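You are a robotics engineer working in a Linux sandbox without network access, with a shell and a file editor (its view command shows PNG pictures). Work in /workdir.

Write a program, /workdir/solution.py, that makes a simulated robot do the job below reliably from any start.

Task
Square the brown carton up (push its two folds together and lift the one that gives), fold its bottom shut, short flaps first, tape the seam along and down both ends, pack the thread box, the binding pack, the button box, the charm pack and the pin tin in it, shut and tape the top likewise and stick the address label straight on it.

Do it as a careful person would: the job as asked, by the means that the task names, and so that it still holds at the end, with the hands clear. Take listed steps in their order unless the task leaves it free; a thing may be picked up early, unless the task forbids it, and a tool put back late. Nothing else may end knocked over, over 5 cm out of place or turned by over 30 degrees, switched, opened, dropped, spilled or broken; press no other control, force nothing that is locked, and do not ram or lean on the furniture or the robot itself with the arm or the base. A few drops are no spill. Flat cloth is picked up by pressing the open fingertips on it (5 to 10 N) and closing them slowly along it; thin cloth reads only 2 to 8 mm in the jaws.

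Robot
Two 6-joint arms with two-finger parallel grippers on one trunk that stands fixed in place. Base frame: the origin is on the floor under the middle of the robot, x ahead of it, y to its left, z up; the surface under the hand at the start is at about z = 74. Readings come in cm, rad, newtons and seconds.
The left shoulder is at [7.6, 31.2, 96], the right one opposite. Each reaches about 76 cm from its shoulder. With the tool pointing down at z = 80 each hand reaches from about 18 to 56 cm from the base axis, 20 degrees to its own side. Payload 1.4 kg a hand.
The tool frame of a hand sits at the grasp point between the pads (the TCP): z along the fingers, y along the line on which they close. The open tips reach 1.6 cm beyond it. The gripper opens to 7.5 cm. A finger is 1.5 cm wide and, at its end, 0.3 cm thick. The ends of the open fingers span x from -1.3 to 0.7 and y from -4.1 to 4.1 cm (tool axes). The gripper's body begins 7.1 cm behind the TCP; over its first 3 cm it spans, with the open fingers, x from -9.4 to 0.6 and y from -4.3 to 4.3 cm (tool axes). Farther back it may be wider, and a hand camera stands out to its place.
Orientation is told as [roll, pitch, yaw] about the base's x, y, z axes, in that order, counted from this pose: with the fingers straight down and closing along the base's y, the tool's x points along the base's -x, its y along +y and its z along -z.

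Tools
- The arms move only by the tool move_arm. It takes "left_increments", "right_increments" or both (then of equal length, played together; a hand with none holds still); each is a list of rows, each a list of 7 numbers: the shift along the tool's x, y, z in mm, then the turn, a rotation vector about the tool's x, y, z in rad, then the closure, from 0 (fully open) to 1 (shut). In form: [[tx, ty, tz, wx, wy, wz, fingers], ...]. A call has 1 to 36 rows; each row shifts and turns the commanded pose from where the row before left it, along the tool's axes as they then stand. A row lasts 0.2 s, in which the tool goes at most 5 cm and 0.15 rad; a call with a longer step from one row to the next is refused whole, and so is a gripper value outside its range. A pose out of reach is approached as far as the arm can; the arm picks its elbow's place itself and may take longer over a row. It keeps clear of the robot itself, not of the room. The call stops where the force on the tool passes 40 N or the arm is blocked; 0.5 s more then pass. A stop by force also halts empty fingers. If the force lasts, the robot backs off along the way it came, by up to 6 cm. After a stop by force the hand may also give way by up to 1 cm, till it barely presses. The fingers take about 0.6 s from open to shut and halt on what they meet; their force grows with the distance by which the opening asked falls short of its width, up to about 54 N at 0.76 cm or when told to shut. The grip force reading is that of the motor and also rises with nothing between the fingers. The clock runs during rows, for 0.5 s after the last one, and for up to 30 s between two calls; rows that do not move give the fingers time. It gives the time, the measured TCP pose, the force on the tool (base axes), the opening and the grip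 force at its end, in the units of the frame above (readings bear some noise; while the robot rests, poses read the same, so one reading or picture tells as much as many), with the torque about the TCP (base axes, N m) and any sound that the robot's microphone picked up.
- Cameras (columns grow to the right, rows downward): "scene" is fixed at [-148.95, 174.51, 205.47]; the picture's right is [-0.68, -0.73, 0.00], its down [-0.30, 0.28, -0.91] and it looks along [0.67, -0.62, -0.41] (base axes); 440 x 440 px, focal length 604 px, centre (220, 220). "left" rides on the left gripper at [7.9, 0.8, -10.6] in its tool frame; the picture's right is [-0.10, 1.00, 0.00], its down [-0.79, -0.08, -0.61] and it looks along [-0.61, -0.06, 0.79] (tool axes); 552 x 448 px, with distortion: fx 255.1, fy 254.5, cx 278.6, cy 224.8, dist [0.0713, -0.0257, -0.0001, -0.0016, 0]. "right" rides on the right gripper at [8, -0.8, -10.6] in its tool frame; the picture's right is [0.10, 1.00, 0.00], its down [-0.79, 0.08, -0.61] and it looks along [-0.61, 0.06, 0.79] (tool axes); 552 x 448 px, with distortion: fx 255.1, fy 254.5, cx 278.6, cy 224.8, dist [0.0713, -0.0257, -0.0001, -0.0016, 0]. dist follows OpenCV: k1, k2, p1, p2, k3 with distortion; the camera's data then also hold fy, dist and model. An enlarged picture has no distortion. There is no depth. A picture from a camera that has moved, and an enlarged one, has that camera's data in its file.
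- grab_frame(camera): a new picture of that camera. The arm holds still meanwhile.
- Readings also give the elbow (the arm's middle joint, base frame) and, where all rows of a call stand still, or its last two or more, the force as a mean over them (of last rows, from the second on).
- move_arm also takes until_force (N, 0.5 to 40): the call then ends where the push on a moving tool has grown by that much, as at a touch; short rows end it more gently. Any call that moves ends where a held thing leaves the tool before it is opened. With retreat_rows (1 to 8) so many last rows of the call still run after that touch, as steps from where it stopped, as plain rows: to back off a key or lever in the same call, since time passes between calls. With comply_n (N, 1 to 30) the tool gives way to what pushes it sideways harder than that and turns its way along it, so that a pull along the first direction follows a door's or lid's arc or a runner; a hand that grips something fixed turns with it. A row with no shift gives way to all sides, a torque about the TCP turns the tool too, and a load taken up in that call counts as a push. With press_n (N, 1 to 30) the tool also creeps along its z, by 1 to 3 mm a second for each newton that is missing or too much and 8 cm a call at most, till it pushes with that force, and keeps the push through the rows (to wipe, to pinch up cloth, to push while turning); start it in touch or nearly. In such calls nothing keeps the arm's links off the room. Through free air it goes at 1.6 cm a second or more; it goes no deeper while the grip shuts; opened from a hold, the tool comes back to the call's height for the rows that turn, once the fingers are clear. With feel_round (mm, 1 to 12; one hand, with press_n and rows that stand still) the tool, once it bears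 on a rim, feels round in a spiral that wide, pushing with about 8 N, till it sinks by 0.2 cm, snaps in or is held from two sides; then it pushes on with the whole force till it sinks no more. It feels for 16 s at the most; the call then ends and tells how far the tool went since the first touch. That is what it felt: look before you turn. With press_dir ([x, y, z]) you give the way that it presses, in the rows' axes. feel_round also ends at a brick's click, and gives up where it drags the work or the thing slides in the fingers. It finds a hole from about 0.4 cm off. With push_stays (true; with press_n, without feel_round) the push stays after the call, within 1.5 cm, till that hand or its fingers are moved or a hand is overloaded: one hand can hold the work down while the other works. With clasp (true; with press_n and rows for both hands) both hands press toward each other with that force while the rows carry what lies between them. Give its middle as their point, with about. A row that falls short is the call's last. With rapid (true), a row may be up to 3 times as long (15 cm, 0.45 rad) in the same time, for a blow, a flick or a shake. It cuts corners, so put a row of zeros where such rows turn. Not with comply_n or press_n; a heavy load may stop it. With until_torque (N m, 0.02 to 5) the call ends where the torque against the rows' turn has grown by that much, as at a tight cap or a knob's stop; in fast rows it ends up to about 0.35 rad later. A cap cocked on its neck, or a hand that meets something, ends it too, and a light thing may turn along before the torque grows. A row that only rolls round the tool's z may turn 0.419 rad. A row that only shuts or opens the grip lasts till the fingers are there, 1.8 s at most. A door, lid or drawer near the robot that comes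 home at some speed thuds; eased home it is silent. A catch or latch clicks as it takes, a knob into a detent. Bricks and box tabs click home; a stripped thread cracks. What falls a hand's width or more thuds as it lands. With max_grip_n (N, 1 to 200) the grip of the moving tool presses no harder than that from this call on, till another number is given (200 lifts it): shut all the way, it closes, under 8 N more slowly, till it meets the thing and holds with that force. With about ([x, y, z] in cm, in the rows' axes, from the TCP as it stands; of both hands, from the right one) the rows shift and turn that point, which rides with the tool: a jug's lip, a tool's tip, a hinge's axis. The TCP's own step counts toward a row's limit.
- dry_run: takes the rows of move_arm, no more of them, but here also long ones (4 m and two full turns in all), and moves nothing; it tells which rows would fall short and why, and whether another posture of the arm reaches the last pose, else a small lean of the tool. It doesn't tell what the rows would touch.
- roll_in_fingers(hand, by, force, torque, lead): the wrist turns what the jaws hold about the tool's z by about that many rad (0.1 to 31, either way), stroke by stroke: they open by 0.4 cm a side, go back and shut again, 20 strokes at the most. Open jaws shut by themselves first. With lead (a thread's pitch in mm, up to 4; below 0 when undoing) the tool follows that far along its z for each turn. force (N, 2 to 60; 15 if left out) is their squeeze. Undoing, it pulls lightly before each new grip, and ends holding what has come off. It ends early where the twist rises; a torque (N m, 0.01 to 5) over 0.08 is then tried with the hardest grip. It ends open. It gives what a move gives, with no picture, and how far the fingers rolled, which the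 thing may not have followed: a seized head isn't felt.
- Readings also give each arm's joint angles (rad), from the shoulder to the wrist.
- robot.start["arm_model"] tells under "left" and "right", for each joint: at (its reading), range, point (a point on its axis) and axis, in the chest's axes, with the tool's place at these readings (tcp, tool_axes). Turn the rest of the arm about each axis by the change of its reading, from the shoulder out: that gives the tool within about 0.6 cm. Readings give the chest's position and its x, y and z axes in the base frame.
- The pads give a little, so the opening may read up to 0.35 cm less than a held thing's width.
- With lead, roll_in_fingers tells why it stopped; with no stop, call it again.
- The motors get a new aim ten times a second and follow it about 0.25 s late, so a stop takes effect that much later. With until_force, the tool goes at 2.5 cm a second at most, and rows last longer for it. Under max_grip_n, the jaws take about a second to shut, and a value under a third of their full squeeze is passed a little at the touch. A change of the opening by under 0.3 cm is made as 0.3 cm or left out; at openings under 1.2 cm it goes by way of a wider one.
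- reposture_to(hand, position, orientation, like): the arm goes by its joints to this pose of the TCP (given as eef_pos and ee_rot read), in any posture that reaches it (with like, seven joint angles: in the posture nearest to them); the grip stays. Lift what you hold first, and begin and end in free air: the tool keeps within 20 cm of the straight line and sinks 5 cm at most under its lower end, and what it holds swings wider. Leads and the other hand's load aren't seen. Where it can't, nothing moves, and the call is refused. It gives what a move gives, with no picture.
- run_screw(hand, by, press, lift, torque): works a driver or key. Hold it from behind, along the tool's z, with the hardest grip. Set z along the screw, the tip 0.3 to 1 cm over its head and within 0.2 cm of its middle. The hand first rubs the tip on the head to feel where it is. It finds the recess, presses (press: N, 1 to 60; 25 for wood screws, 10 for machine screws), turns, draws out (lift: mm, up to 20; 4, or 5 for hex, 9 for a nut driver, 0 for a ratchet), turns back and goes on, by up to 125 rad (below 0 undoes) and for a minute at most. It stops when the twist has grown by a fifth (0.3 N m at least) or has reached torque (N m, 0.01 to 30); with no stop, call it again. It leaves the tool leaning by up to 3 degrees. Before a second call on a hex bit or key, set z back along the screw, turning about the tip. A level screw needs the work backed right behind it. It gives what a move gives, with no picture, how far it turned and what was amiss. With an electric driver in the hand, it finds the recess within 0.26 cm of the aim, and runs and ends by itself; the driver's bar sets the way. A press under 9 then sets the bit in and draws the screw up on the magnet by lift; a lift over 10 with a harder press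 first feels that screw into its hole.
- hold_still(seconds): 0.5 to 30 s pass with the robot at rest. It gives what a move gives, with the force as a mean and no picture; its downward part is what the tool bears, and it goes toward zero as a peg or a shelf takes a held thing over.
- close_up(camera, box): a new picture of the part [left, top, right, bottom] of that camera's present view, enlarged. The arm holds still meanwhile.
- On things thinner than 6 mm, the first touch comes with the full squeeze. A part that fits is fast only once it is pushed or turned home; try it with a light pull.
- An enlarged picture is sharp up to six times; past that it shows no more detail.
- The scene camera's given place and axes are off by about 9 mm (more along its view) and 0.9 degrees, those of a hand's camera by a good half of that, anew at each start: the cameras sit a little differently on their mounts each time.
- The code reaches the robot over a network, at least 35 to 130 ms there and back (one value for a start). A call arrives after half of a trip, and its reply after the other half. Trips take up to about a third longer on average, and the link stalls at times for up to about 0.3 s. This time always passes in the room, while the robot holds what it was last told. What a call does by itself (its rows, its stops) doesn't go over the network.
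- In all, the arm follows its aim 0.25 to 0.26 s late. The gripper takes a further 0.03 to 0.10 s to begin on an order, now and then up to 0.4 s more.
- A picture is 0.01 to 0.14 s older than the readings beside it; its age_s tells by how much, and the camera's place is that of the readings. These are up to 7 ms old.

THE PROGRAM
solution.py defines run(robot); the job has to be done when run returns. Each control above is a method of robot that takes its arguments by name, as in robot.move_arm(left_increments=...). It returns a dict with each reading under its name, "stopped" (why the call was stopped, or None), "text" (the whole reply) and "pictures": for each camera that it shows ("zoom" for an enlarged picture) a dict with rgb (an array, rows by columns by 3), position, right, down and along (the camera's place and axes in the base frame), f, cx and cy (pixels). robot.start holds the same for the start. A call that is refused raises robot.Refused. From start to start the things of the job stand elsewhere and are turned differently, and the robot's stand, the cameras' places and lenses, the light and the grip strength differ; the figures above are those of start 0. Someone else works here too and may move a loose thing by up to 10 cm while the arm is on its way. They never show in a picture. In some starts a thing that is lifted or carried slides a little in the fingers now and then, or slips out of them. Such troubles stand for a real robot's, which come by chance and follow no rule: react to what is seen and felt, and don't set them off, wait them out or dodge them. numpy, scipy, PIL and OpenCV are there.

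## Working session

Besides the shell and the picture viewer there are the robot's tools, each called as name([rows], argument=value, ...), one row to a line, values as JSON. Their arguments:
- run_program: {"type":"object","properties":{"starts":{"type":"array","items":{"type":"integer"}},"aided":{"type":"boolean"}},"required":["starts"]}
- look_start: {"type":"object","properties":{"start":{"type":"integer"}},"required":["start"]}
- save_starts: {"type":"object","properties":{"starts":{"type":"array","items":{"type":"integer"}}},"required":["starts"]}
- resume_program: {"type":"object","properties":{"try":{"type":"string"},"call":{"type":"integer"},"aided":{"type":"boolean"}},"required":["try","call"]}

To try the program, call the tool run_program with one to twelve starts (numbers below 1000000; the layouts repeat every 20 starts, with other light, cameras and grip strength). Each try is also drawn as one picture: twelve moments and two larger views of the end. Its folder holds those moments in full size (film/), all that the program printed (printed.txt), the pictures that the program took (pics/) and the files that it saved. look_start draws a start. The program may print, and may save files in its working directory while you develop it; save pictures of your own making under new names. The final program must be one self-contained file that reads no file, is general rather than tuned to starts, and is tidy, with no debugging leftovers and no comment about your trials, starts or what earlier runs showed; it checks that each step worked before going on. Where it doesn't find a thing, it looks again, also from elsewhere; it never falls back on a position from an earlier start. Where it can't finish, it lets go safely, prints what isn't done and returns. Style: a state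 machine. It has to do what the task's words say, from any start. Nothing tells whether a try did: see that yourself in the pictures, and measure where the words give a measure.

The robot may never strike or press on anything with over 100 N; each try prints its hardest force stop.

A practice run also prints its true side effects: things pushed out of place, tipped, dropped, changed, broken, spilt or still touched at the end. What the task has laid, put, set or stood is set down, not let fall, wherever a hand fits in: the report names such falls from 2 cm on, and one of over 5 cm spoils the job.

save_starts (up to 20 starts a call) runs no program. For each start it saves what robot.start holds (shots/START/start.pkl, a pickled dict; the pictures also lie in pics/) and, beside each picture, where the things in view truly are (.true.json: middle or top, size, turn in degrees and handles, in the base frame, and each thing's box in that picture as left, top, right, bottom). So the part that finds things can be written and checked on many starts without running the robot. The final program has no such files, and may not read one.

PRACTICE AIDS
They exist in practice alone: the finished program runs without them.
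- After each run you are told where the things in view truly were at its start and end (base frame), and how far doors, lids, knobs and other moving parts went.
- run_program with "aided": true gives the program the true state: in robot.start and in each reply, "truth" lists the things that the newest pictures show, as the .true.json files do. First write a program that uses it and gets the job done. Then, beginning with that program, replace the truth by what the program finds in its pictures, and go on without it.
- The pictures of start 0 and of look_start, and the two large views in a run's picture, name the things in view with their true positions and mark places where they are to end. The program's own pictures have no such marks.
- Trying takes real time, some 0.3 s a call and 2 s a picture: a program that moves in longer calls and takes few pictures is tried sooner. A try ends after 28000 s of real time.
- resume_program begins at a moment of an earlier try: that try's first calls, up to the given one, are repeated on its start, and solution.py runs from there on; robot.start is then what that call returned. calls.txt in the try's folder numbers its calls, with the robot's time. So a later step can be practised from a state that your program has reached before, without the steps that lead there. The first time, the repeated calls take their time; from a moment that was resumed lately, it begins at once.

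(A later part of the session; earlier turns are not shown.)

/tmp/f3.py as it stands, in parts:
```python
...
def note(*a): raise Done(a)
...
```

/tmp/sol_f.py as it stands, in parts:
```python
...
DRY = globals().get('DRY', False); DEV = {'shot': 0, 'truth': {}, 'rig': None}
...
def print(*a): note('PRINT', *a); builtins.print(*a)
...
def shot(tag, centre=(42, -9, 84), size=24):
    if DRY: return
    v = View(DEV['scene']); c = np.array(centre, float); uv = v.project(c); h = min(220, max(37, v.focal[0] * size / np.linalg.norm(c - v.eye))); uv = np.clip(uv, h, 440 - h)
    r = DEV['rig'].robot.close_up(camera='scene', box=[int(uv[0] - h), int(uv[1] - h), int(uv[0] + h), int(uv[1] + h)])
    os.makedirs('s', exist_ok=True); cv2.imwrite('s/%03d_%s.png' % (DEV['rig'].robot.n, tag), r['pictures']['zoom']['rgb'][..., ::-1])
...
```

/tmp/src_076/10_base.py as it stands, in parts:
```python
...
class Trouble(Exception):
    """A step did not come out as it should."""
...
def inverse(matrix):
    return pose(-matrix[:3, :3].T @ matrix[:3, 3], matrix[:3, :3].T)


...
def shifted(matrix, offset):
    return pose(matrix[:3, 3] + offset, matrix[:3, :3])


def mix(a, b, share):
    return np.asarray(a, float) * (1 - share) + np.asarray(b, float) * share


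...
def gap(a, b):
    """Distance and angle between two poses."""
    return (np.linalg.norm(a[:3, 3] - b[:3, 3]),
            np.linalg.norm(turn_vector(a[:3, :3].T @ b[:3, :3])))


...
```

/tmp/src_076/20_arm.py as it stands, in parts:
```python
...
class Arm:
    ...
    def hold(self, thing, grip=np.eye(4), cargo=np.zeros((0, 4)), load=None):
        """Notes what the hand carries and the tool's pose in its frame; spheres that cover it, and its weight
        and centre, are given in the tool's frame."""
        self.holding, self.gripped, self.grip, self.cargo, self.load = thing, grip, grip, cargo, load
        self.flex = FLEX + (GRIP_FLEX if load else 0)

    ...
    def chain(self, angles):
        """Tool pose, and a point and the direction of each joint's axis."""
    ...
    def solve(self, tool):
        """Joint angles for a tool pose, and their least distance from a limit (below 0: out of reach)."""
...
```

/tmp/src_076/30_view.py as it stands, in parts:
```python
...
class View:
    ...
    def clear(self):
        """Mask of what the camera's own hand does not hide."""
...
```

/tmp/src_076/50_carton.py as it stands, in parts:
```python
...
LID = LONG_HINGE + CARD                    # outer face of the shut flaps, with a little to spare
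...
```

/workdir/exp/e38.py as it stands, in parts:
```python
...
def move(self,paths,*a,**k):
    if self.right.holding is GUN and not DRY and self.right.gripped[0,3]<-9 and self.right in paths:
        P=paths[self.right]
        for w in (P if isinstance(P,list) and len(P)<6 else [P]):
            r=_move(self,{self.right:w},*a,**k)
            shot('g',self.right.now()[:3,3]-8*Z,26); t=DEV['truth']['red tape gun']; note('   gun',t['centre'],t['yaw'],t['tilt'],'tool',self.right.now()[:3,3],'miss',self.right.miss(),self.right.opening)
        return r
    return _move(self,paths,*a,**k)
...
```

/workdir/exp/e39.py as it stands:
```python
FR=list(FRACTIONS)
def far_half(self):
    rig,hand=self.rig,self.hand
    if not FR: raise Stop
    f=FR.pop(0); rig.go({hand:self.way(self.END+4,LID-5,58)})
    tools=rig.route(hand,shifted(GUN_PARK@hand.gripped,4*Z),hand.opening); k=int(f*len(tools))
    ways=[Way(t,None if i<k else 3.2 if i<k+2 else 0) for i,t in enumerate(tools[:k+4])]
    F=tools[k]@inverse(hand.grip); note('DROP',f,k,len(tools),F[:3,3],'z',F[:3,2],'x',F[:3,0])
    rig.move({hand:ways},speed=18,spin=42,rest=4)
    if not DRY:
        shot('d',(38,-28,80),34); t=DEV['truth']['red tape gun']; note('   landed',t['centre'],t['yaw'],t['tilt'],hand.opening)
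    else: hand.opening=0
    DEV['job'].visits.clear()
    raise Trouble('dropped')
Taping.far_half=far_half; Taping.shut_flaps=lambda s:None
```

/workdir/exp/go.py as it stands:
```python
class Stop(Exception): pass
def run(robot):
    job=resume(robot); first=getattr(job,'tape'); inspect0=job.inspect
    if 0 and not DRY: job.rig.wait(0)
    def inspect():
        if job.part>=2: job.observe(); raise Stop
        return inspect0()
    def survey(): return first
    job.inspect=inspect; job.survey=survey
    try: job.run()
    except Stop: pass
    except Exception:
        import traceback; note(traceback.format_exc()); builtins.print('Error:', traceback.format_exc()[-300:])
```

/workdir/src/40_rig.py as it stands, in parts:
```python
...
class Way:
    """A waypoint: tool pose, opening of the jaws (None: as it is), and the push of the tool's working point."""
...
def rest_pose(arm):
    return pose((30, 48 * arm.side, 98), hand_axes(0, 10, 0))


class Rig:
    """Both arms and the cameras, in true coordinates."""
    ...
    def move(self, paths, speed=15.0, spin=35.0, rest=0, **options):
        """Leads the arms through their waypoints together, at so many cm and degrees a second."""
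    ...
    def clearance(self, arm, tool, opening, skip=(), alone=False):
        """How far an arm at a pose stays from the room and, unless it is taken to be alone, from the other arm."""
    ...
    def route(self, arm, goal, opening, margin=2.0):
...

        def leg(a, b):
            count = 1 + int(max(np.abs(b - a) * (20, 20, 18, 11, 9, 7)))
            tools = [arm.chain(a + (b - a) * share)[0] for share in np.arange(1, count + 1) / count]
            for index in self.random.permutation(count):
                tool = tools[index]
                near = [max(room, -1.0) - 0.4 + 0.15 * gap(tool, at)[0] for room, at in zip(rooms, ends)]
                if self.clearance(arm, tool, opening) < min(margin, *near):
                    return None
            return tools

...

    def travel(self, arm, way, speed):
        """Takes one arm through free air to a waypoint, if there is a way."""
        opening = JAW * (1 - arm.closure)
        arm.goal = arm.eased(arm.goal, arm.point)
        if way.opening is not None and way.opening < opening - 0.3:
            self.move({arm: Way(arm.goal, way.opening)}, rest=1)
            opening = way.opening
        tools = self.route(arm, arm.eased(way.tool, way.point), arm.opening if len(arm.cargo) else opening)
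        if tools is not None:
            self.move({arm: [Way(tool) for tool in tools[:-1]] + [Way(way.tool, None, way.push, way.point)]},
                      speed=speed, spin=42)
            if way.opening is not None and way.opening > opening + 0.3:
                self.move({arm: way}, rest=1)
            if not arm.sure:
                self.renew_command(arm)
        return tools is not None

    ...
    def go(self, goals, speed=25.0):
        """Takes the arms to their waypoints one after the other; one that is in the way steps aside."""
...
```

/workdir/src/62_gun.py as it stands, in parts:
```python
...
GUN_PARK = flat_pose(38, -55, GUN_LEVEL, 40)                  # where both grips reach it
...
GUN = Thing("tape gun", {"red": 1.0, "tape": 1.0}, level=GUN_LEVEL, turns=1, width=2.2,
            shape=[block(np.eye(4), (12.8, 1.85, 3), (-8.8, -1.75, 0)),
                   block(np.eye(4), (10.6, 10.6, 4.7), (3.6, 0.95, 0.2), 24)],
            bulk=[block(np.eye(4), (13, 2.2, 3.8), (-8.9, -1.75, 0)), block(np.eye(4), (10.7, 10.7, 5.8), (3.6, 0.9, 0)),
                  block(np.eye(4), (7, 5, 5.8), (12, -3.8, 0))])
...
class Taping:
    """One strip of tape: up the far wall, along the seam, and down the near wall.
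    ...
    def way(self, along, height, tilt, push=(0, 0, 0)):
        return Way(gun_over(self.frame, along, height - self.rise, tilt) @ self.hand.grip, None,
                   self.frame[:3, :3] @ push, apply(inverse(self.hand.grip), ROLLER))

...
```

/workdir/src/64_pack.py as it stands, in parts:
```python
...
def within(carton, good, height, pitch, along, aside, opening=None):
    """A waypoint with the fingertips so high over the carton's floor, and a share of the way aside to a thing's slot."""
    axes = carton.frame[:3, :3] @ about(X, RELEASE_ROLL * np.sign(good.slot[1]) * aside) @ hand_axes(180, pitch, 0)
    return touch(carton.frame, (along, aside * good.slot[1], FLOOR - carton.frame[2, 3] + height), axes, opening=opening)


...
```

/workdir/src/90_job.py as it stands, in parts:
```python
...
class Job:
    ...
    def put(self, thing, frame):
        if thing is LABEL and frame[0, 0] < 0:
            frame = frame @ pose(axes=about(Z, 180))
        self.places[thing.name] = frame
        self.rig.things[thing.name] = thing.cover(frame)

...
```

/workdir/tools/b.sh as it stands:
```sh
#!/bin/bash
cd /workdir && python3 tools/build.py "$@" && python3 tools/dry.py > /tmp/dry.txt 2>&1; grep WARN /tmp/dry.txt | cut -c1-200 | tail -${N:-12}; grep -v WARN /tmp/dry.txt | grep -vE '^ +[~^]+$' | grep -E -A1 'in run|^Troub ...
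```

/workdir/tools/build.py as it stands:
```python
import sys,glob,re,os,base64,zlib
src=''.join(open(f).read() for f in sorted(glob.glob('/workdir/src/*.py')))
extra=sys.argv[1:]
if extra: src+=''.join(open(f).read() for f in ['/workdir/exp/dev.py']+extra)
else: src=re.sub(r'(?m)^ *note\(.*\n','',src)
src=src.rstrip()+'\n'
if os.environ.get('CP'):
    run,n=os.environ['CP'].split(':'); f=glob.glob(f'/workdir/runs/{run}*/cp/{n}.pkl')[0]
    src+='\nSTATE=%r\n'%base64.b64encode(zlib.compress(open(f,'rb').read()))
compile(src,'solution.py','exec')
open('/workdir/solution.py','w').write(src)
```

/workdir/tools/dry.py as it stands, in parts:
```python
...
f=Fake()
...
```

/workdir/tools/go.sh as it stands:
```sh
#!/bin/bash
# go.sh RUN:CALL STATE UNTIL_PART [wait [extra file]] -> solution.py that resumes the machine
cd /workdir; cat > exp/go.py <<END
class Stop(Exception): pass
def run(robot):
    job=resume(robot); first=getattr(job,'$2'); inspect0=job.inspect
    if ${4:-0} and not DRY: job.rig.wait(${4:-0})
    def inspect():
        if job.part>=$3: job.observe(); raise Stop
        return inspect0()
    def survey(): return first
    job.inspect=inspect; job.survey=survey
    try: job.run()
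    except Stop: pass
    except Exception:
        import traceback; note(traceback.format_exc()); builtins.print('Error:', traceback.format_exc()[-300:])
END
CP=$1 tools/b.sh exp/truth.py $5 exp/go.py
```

```bash
cd /workdir && sed -i 's/^FR=list(FRACTIONS)/FR=[0.0,0.55,0.3,0.7,0.15,0.42]/' exp/e39.py && tools/go.sh 077_start46:173 tape 2 0 exp/e39.py; grep "DROP" /tmp/dry/log.txt | tail -6
```

```text
WARN [('travel_dev', 2425), ('travel', 818)] {'arms': 0.0}
WARN [('tape', 2264), ('far_half', 2541)] {'arms': 0.1}
Trouble in park_gun: no free way for the right hand.
Trouble in park_gun: no free way for the right hand.
Trouble in return_gun: no free way for the right hand.
Not done: shut and tape its bottom; pack it; shut and tape its top; stick the label on; put the gun back.
dry ok, t=196
181 DROP 0.00 0 54 (27.16 1.02 103.9) z (-0.52 -0.86 0) x (0.45 -0.27 -0.85)
```

```bash
cd /workdir && sed -i 's/f=FR.pop(0); rig.go/f=FR.pop(0); rig.go({rig.left:rest_pose(rig.left)}); rig.go/; s/^FR=.*/FR=[0.55,0.7,0.3,0.42,0.15,0.0]/' exp/e39.py && tools/go.sh 077_start46:173 tape 2 0 exp/e39.py | cut -c1-150; grep "DROP" /tmp/dry/log.txt | tail -6
```

```text
Trouble in park_gun: no free way for the right hand.
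Trouble in park_gun: no free way for the right hand.
Trouble in return_gun: no free way for the right hand.
Not done: shut and tape its bottom; pack it; shut and tape its top; stick the label on; put the gun back.
dry ok, t=362
182 DROP 0.55 34 63 (40.85 -30.15 106.1) z (-0.69 0.09 0.72) x (-0.51 0.64 -0.58)
217 DROP 0.70 53 76 (41.15 -63.28 100.1) z (-0.19 0.29 0.94) x (0.65 0.75 -0.1)
251 DROP 0.30 21 70 (36.38 -12.32 111.7) z (-0.83 -0.44 0.34) x (-0.22 -0.31 -0.93)
```

```bash
cd /workdir && cat > exp/e40.py <<'END'
_route=Rig.route
def route(self,arm,goal,opening,margin=2.0):
    T=_route(self,arm,goal,opening,margin)
    if T and arm.holding is GUN:
        F=[t@inverse(arm.grip) for t in [arm.goal]+T]; L=sum(gap(a,b)[0] for a,b in zip(F,F[1:]))
        builtins.print('route',len(T),'len %.0f'%L,*['(%d %d %d|%d)'%(*f[:3,3],np.degrees(np.arccos(f[2,2]))) for f in [F[i] for i in np.linspace(0,len(F)-1,9).astype(int)]])
    return T
Rig.route=route
END
tools/b.sh exp/truth.py exp/e40.py | grep route; S=5 tools/b.sh exp/truth.py exp/e40.py | grep route
```

```text
(no output)
```

```bash
cd /workdir && cat tools/b.sh; sed -i "s/builtins.print('route'/note('route'/" exp/e40.py; for S in 0 5; do rm -f /tmp/dry/log.txt; S=$S tools/b.sh exp/truth.py exp/e40.py | tail -1; grep route /tmp/dry/log.txt; done
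```

```text
#!/bin/bash
cd /workdir && python3 tools/build.py "$@" && python3 tools/dry.py > /tmp/dry.txt 2>&1; grep WARN /tmp/dry.txt | cut -c1-200 | tail -${N:-12}; grep -v WARN /tmp/dry.txt | grep -vE '^ +[~^]+$' | grep -E -A1 'in run|^Trouble|Error|dry ok' | cut -c1-220 | tail -5
dry ok, t=29
    tools = self.route(arm, arm.eased(way.tool, way.point), arm.opening if len(arm.cargo) else opening)
  File "solution.py", line 2538, in route
    note('route',len(T),'len %.0f'%L,*['(%d %d %d|%d)'%(*f[:3,3],np.degrees(np.arccos(f[2,2]))) for f in [F[i] for i in np.linspace(0,len(F)-1,9).astype(int)]])
dry ok, t=29
    tools = self.route(arm, arm.eased(way.tool, way.point), arm.opening if len(arm.cargo) else opening)
  File "solution.py", line 2538, in route
    note('route',len(T),'len %.0f'%L,*['(%d %d %d|%d)'%(*f[:3,3],np.degrees(np.arccos(f[2,2]))) for f in [F[i] for i in np.linspace(0,len(F)-1,9).astype(int)]])
```

```bash
cd /workdir && sed -i "s/np.arccos(f\[2,2\])/np.arccos(min(1,f[2,2]))/" exp/e40.py; for S in 0 5; do rm -f /tmp/dry/log.txt; S=$S tools/b.sh exp/truth.py exp/e40.py | tail -1; grep route /tmp/dry/log.txt; done
```

```text
dry ok, t=1189
15 route 8 len 11 (44 -47 82|0) (44 -48 82|1) (43 -49 81|2) (42 -50 81|2) (41 -51 81|3) (40 -52 81|2) (39 -53 81|2) (38 -54 81|1) (38 -55 81|0)
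135 route 41 len 77 (38 -55 82|0) (39 -56 87|0) (41 -58 92|2) (43 -59 98|8) (45 -60 105|21) (53 -48 106|43) (58 -37 105|66) (61 -25 106|84) (62 -20 100|90)
175 route 56 len 74 (26 1 102|90) (24 -2 107|85) (27 -8 108|74) (32 -13 103|62) (36 -19 99|49) (37 -27 95|35) (38 -34 92|21) (36 -42 89|7) (38 -55 81|0)
391 route 28 len 66 (38 -55 82|0) (34 -58 86|0) (39 -55 89|16) (45 -51 90|33) (50 -44 93|54) (54 -39 95|68) (58 -30 99|84) (60 -23 99|89) (62 -20 92|90)
431 route 69 len 79 (26 1 94|90) (25 0 103|89) (22 -7 105|89) (27 -12 102|79) (31 -17 98|63) (35 -24 95|45) (38 -33 92|28) (38 -46 89|9) (38 -55 81|0)
501 route 9 len 11 (38 -55 82|0) (38 -54 82|1) (39 -53 81|2) (40 -52 81|2) (41 -51 81|2) (42 -50 81|2) (42 -49 81|2) (43 -49 80|2) (44 -47 81|0)
dry ok, t=1187
15 route 9 len 11 (44 -47 82|0) (44 -47 82|1) (43 -48 81|2) (42 -49 81|2) (42 -50 81|3) (41 -51 81|3) (40 -52 81|2) (39 -53 81|2) (38 -55 81|0)
137 route 25 len 60 (38 -55 82|0) (38 -56 84|0) (42 -53 88|15) (47 -47 93|37) (50 -42 97|58) (54 -36 101|76) (57 -28 108|90) (60 -23 108|90) (62 -20 100|90)
177 route 70 len 113 (26 1 102|90) (26 0 113|88) (36 -4 110|76) (45 -13 108|62) (51 -27 106|46) (52 -42 105|31) (47 -57 102|15) (41 -53 96|2) (38 -55 81|0)
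392 route 35 len 77 (38 -55 82|0) (38 -52 92|0) (39 -53 98|2) (38 -57 104|13) (46 -51 103|31) (52 -44 101|49) (58 -34 99|71) (62 -25 98|84) (62 -20 92|90)
432 route 63 len 77 (26 1 94|90) (24 0 100|89) (22 -4 104|88) (30 -9 101|71) (35 -16 97|54) (37 -24 94|36) (37 -32 93|17) (37 -41 89|4) (38 -55 81|0)
502 route 9 len 11 (38 -55 82|0) (38 -54 82|1) (39 -53 81|2) (40 -52 81|2) (41 -51 81|3) (42 -50 81|3) (42 -49 80|2) (43 -48 80|2) (44 -47 81|0)
```

```bash
cd /workdir && cat > exp/e39.py <<'END'
FR=list(eval(FRACTIONS))
def far_half(self):
    rig,hand=self.rig,self.hand
    if not FR: raise Stop
    f=FR.pop(0); rig.go({rig.left:rest_pose(rig.left)}); goal=self.way(-self.END-2.5,LID-self.LEG,96).tool
    if f>=0: rig.go({hand:self.way(self.END+4,LID-5,58)}); goal=shifted(GUN_PARK@hand.gripped,4*Z)
    tools=rig.route(hand,goal,hand.opening); k=int(abs(f)*len(tools))
    ways=[Way(t,None if i<k else 3.2 if i<k+2 else 0) for i,t in enumerate(tools[:k+4])]
    F=tools[k]@inverse(hand.grip); note('DROP',f,k,len(tools),F[:3,3],'z',F[:3,2],'x',F[:3,0])
    rig.move({hand:ways},speed=18,spin=42,rest=4)
    if not DRY:
        shot('d',(42,-28,80),34); t=DEV['truth']['red tape gun']; note('   landed',t['centre'],t['yaw'],t['tilt'],hand.opening)
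    else: hand.hold(None); rig.move({hand:Way(hand.goal,0)}); DEV['job'].put(GUN,GUN_PARK)
    DEV['job'].visits.clear()
    raise Trouble('dropped')
Taping.far_half=far_half; Taping.shut_flaps=lambda s:None
END
cat > tools/drop.sh <<'END'
cd /workdir; (echo "FRACTIONS='$2'"; cat exp/e39.py) > exp/e39x.py; rm -f /tmp/dry/log.txt; tools/go.sh $1 tape 9 0 exp/e39x.py | cut -c1-150; grep "DROP" /tmp/dry/log.txt
END
chmod +x tools/drop.sh; tools/drop.sh 077_start46:250 "0.7,-0.3,0.55,-0.5,0.4,0.25,0.1"
```

```text
WARN [('take_good', 1798), ('insist', 743)] {'left order board': 0.4}
WARN [('take_good', 1798), ('insist', 743)] {'left order board': 0.4}
WARN [('take_good', 1798), ('insist', 743)] {'left order board': 0.3}
WARN [('take_good', 1798), ('insist', 743)] {'left order board': 0.4}
WARN [('take_good', 1798), ('insist', 743)] {'left order board': 0.3, 'left pin tin': 0.4}
Trouble in tape: dropped.
Trouble in tape: dropped.
Trouble in tape: dropped.
Trouble in tape: dropped.
dry ok, t=864
260 DROP 0.70 50 72 (41.47 -62.48 100.1) z (-0.22 0.31 0.92) x (0.58 0.8 -0.13)
476 DROP -0.30 8 29 (45.33 -49.84 91.36) z (-0.49 0.07 0.87) x (0.12 0.99 -0.01)
497 DROP 0.55 35 64 (33.66 -20.3 94) z (-0.75 -0.14 0.65) x (-0.63 -0.17 -0.76)
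516 DROP -0.50 14 29 (58.89 -34.59 95.05) z (-0.82 -0.45 0.34) x (-0.56 0.54 -0.64)
537 DROP 0.40 24 61 (35 -13.9 100.6) z (-0.79 -0.3 0.53) x (-0.44 -0.31 -0.84)
558 DROP 0.25 15 62 (22.94 -5.61 103.1) z (-0.55 -0.83 0.04) x (0.41 -0.31 -0.86)
578 DROP 0.10 7 76 (24.38 -0.24 100.1) z (-0.53 -0.85 0.03) x (0.43 -0.3 -0.85)
```

```bash
cd /workdir && sed -i "s/DEV\['job'\].visits.clear()/DEV['job'].visits.clear(); DEV['job'].strips.clear()/" exp/e39.py; tools/drop.sh 077_start46:250 "0.7,-0.3,0.55,-0.5,0.4,0.25,0.1" | grep -v "^Trouble"
```

```text
dry ok, t=403
260 DROP 0.70 50 72 (41.47 -62.48 100.1) z (-0.22 0.31 0.92) x (0.58 0.8 -0.13)
279 DROP -0.30 9 33 (45.09 -52.55 94.36) z (-0.29 0.05 0.95) x (0.42 0.9 0.08)
299 DROP 0.55 31 58 (36.7 -20.68 101.9) z (-0.68 -0.1 0.72) x (-0.72 -0.07 -0.69)
318 DROP -0.50 13 27 (60.37 -30.57 104.6) z (-0.75 -0.63 0.18) x (-0.46 0.31 -0.83)
339 DROP 0.40 24 60 (33.87 -18.61 106.1) z (-0.8 -0.31 0.51) x (-0.43 -0.29 -0.85)
359 DROP 0.25 20 81 (26.54 -10.39 110.9) z (-0.74 -0.65 0.16) x (0.06 -0.31 -0.95)
379 DROP 0.10 5 56 (24.14 0.05 108.3) z (-0.52 -0.86 0) x (0.45 -0.27 -0.85)
```

```bash
cd /workdir && cp src/40_rig.py /tmp/40_rig_before.py && python3 - <<'END'
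s=open('src/40_rig.py').read(); a=s.index("        def leg(a, b):"); b=s.index("    def travel(")
s=s[:a]+'''        def leg(a, b, wanted=margin):
            """The joint angles on the straight way from a to b, if it is free."""
            count = 1 + int(max(np.abs(b - a) * (20, 20, 18, 11, 9, 7)))
            for index in self.random.permutation(count):
                tool = arm.chain(mix(a, b, (index + 1) / count))[0]
                near = [max(room, -1.0) - 0.4 + 0.15 * gap(tool, at)[0] for room, at in zip(rooms, ends)]
                if self.clearance(arm, tool, opening) < min(wanted, *near):
                    return None
            return [mix(a, b, (index + 1) / count) for index in range(count)]

        def lifted(tool, spread):
            offset = self.random.normal(size=3) * spread + Z * self.random.uniform(0, 3 * spread)
            angles, room = arm.solve(shifted(tool, offset - tool[:3, 2] * self.random.uniform(0, 2 * spread)))
            return arm.within(angles, 0.1)

        def poses(path):
            return [arm.chain(angles)[0] for angles in path] + [goal]

        def tightened(path):
            """What is carried goes no higher and farther than it has to."""
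            for _ in range(60 if arm.holding else 0):
                first, last = np.sort(self.random.choice(len(path), 2, replace=False))
                path[first + 1:last + 1] = leg(path[first], path[last], margin + 1) or path[first + 1:last + 1]
            return path

        direct = leg(start, end)
        if direct is not None:
            return poses(direct[:-1])
        trees = [[(start, [])], [(end, [])]]
        for attempt in range(240):
            tree, facing = trees[attempt % 2], trees[1 - attempt % 2]
            origin, way = tree[self.random.integers(len(tree)) if attempt % 4 > 1 else 0]
            via = lifted(arm.chain(origin)[0], 2.0 + attempt / 40)
            if attempt > 20 and attempt % 3 == 0:
                via = via + self.random.uniform(0, 0.6) * (arm.home_angles * (0, 1, 1, 1, 1, 0) - via)
            out = leg(origin, via)
            if out is None:
                continue
            tree.append((via, way + out))
            for meeting, rest in sorted(facing, key=lambda node: np.abs(node[0] - via).max())[:3]:
                across = leg(via, meeting)
                if across is not None:
                    path = way + out + across[:-1] + rest[::-1]
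                    return poses(tightened([start, *(path[::-1] if attempt % 2 else path), end])[1:-1])
        return None

'''+s[b:]
open('src/40_rig.py','w').write(s)
END
for S in 0 5 9; do rm -f /tmp/dry/log.txt; ( time S=$S tools/b.sh exp/truth.py exp/e40.py ) 2>&1 | grep "dry\|real\|rror"; grep route /tmp/dry/log.txt | grep -v "len 1[0-9] "; done
```

```text
dry ok, t=1186
real	0m18.871s
135 route 22 len 59 (38 -55 82|0) (42 -52 85|11) (48 -48 90|29) (53 -43 94|47) (57 -37 99|63) (59 -32 103|73) (61 -25 106|84) (62 -19 105|89) (62 -20 100|90)
175 route 58 len 78 (26 1 102|90) (25 -2 110|85) (30 -8 111|68) (34 -14 106|58) (37 -22 102|44) (38 -29 99|32) (38 -36 96|20) (38 -45 92|7) (38 -55 81|0)
391 route 24 len 56 (38 -55 82|0) (43 -50 85|17) (48 -46 89|35) (52 -41 92|52) (55 -35 95|68) (58 -28 98|80) (59 -21 101|89) (62 -20 98|89) (62 -20 92|90)
431 route 54 len 87 (26 1 94|90) (27 0 100|90) (34 0 103|86) (43 -6 103|77) (48 -16 100|64) (49 -26 97|50) (48 -37 94|31) (44 -48 90|12) (38 -55 81|0)
dry ok, t=1179
real	0m18.456s
137 route 21 len 57 (38 -55 82|0) (42 -51 86|15) (46 -46 91|37) (49 -43 94|51) (52 -37 99|71) (56 -31 105|86) (58 -27 108|89) (61 -23 106|89) (62 -20 100|90)
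176 route 58 len 76 (26 1 102|90) (25 -4 110|90) (24 -10 108|80) (29 -13 104|67) (33 -19 100|52) (36 -25 96|39) (38 -32 93|25) (39 -41 89|13) (38 -55 81|0)
391 route 21 len 56 (38 -55 82|0) (42 -52 84|13) (47 -46 88|33) (49 -43 90|45) (53 -38 93|63) (57 -31 97|79) (59 -26 101|87) (61 -22 98|89) (62 -20 92|90)
431 route 52 len 83 (26 1 94|90) (28 1 101|87) (33 -4 105|80) (39 -8 103|70) (44 -16 100|56) (47 -25 97|44) (48 -36 93|29) (45 -46 89|16) (38 -55 81|0)
dry ok, t=1181
real	0m17.684s
15 route 10 len 8 (42 -48 82|0) (41 -48 82|1) (41 -49 81|1) (41 -50 81|2) (40 -51 81|2) (40 -52 81|2) (39 -52 81|2) (39 -53 81|1) (38 -55 81|0)
138 route 24 len 53 (38 -55 82|0) (44 -51 86|17) (50 -47 90|34) (55 -42 94|51) (59 -37 98|66) (63 -29 101|80) (64 -24 102|86) (64 -21 101|88) (62 -20 100|90)
178 route 55 len 83 (26 1 102|90) (28 2 107|87) (33 -2 112|80) (38 -10 111|69) (40 -18 108|56) (42 -26 104|41) (42 -36 100|26) (40 -46 96|9) (38 -55 81|0)
392 route 20 len 51 (38 -55 82|0) (42 -52 84|13) (47 -47 88|33) (50 -44 90|45) (54 -38 93|63) (57 -35 95|74) (60 -27 99|87) (62 -24 96|88) (62 -20 92|90)
431 route 53 len 81 (26 1 94|90) (26 1 102|89) (32 -3 104|79) (38 -9 103|69) (43 -17 101|55) (45 -26 97|42) (46 -35 94|29) (44 -45 88|15) (38 -55 81|0)
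500 route 11 len 8 (38 -55 82|0) (38 -54 82|0) (38 -53 81|1) (39 -52 81|2) (40 -51 81|2) (40 -51 81|2) (41 -49 81|2) (41 -49 81|1) (42 -48 81|0)
```

```bash
cd /workdir && ls && wc -l src/*.py && cat tools/b.sh tools/go.sh tools/sum.sh tools/drop.sh
```

```text
exp
pics
runs
shots
solution.py
src
start0
tools
v
   114 src/10_base.py
   171 src/20_arm.py
    68 src/25_space.py
   291 src/30_view.py
   261 src/40_rig.py
    59 src/50_carton.py
   268 src/55_sight.py
   296 src/60_fold.py
   217 src/62_gun.py
   141 src/64_pack.py
    67 src/66_label.py
   405 src/90_job.py
  2358 total
#!/bin/bash
cd /workdir && python3 tools/build.py "$@" && python3 tools/dry.py > /tmp/dry.txt 2>&1; grep WARN /tmp/dry.txt | cut -c1-200 | tail -${N:-12}; grep -v WARN /tmp/dry.txt | grep -vE '^ +[~^]+$' | grep -E -A1 'in run|^Trouble|Error|dry ok' | cut -c1-220 | tail -5
#!/bin/bash
# go.sh RUN:CALL STATE UNTIL_PART [wait [extra file]] -> solution.py that resumes the machine
cd /workdir; cat > exp/go.py <<END
class Stop(Exception): pass
def run(robot):
    job=resume(robot); first=getattr(job,'$2'); inspect0=job.inspect
    if ${4:-0} and not DRY: job.rig.wait(${4:-0})
    def inspect():
        if job.part>=$3: job.observe(); raise Stop
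        return inspect0()
    def survey(): return first
    job.inspect=inspect; job.survey=survey
    try: job.run()
    except Stop: pass
    except Exception:
        import traceback; note(traceback.format_exc()); builtins.print('Error:', traceback.format_exc()[-300:])
END
CP=$1 tools/b.sh exp/truth.py $5 exp/go.py
#!/bin/bash
# summary of runs: sum.sh 063
for D in /workdir/runs/$1_start*; do echo "== ${D##*_}: $(grep settle $D/log.txt | awk '{printf "%s ",$4}') $(grep STATE $D/log.txt | grep -v inspect | awk '{printf "%s ",$5}' | sed 's/fold_//g; s/_carton//g; s/_gun//g; s/stick_//; s/survey park //; s/pack pack pack pack pack/PACK5/')"
grep -E 'Trouble|STOPPED|short by|no way|Traceback|Not done' $D/log.txt | cut -c1-${W:-200}; done
cd /workdir; (echo "FRACTIONS='$2'"; cat exp/e39.py) > exp/e39x.py; rm -f /tmp/dry/log.txt; tools/go.sh $1 tape 9 0 exp/e39x.py | cut -c1-150; grep "DROP" /tmp/dry/log.txt
```

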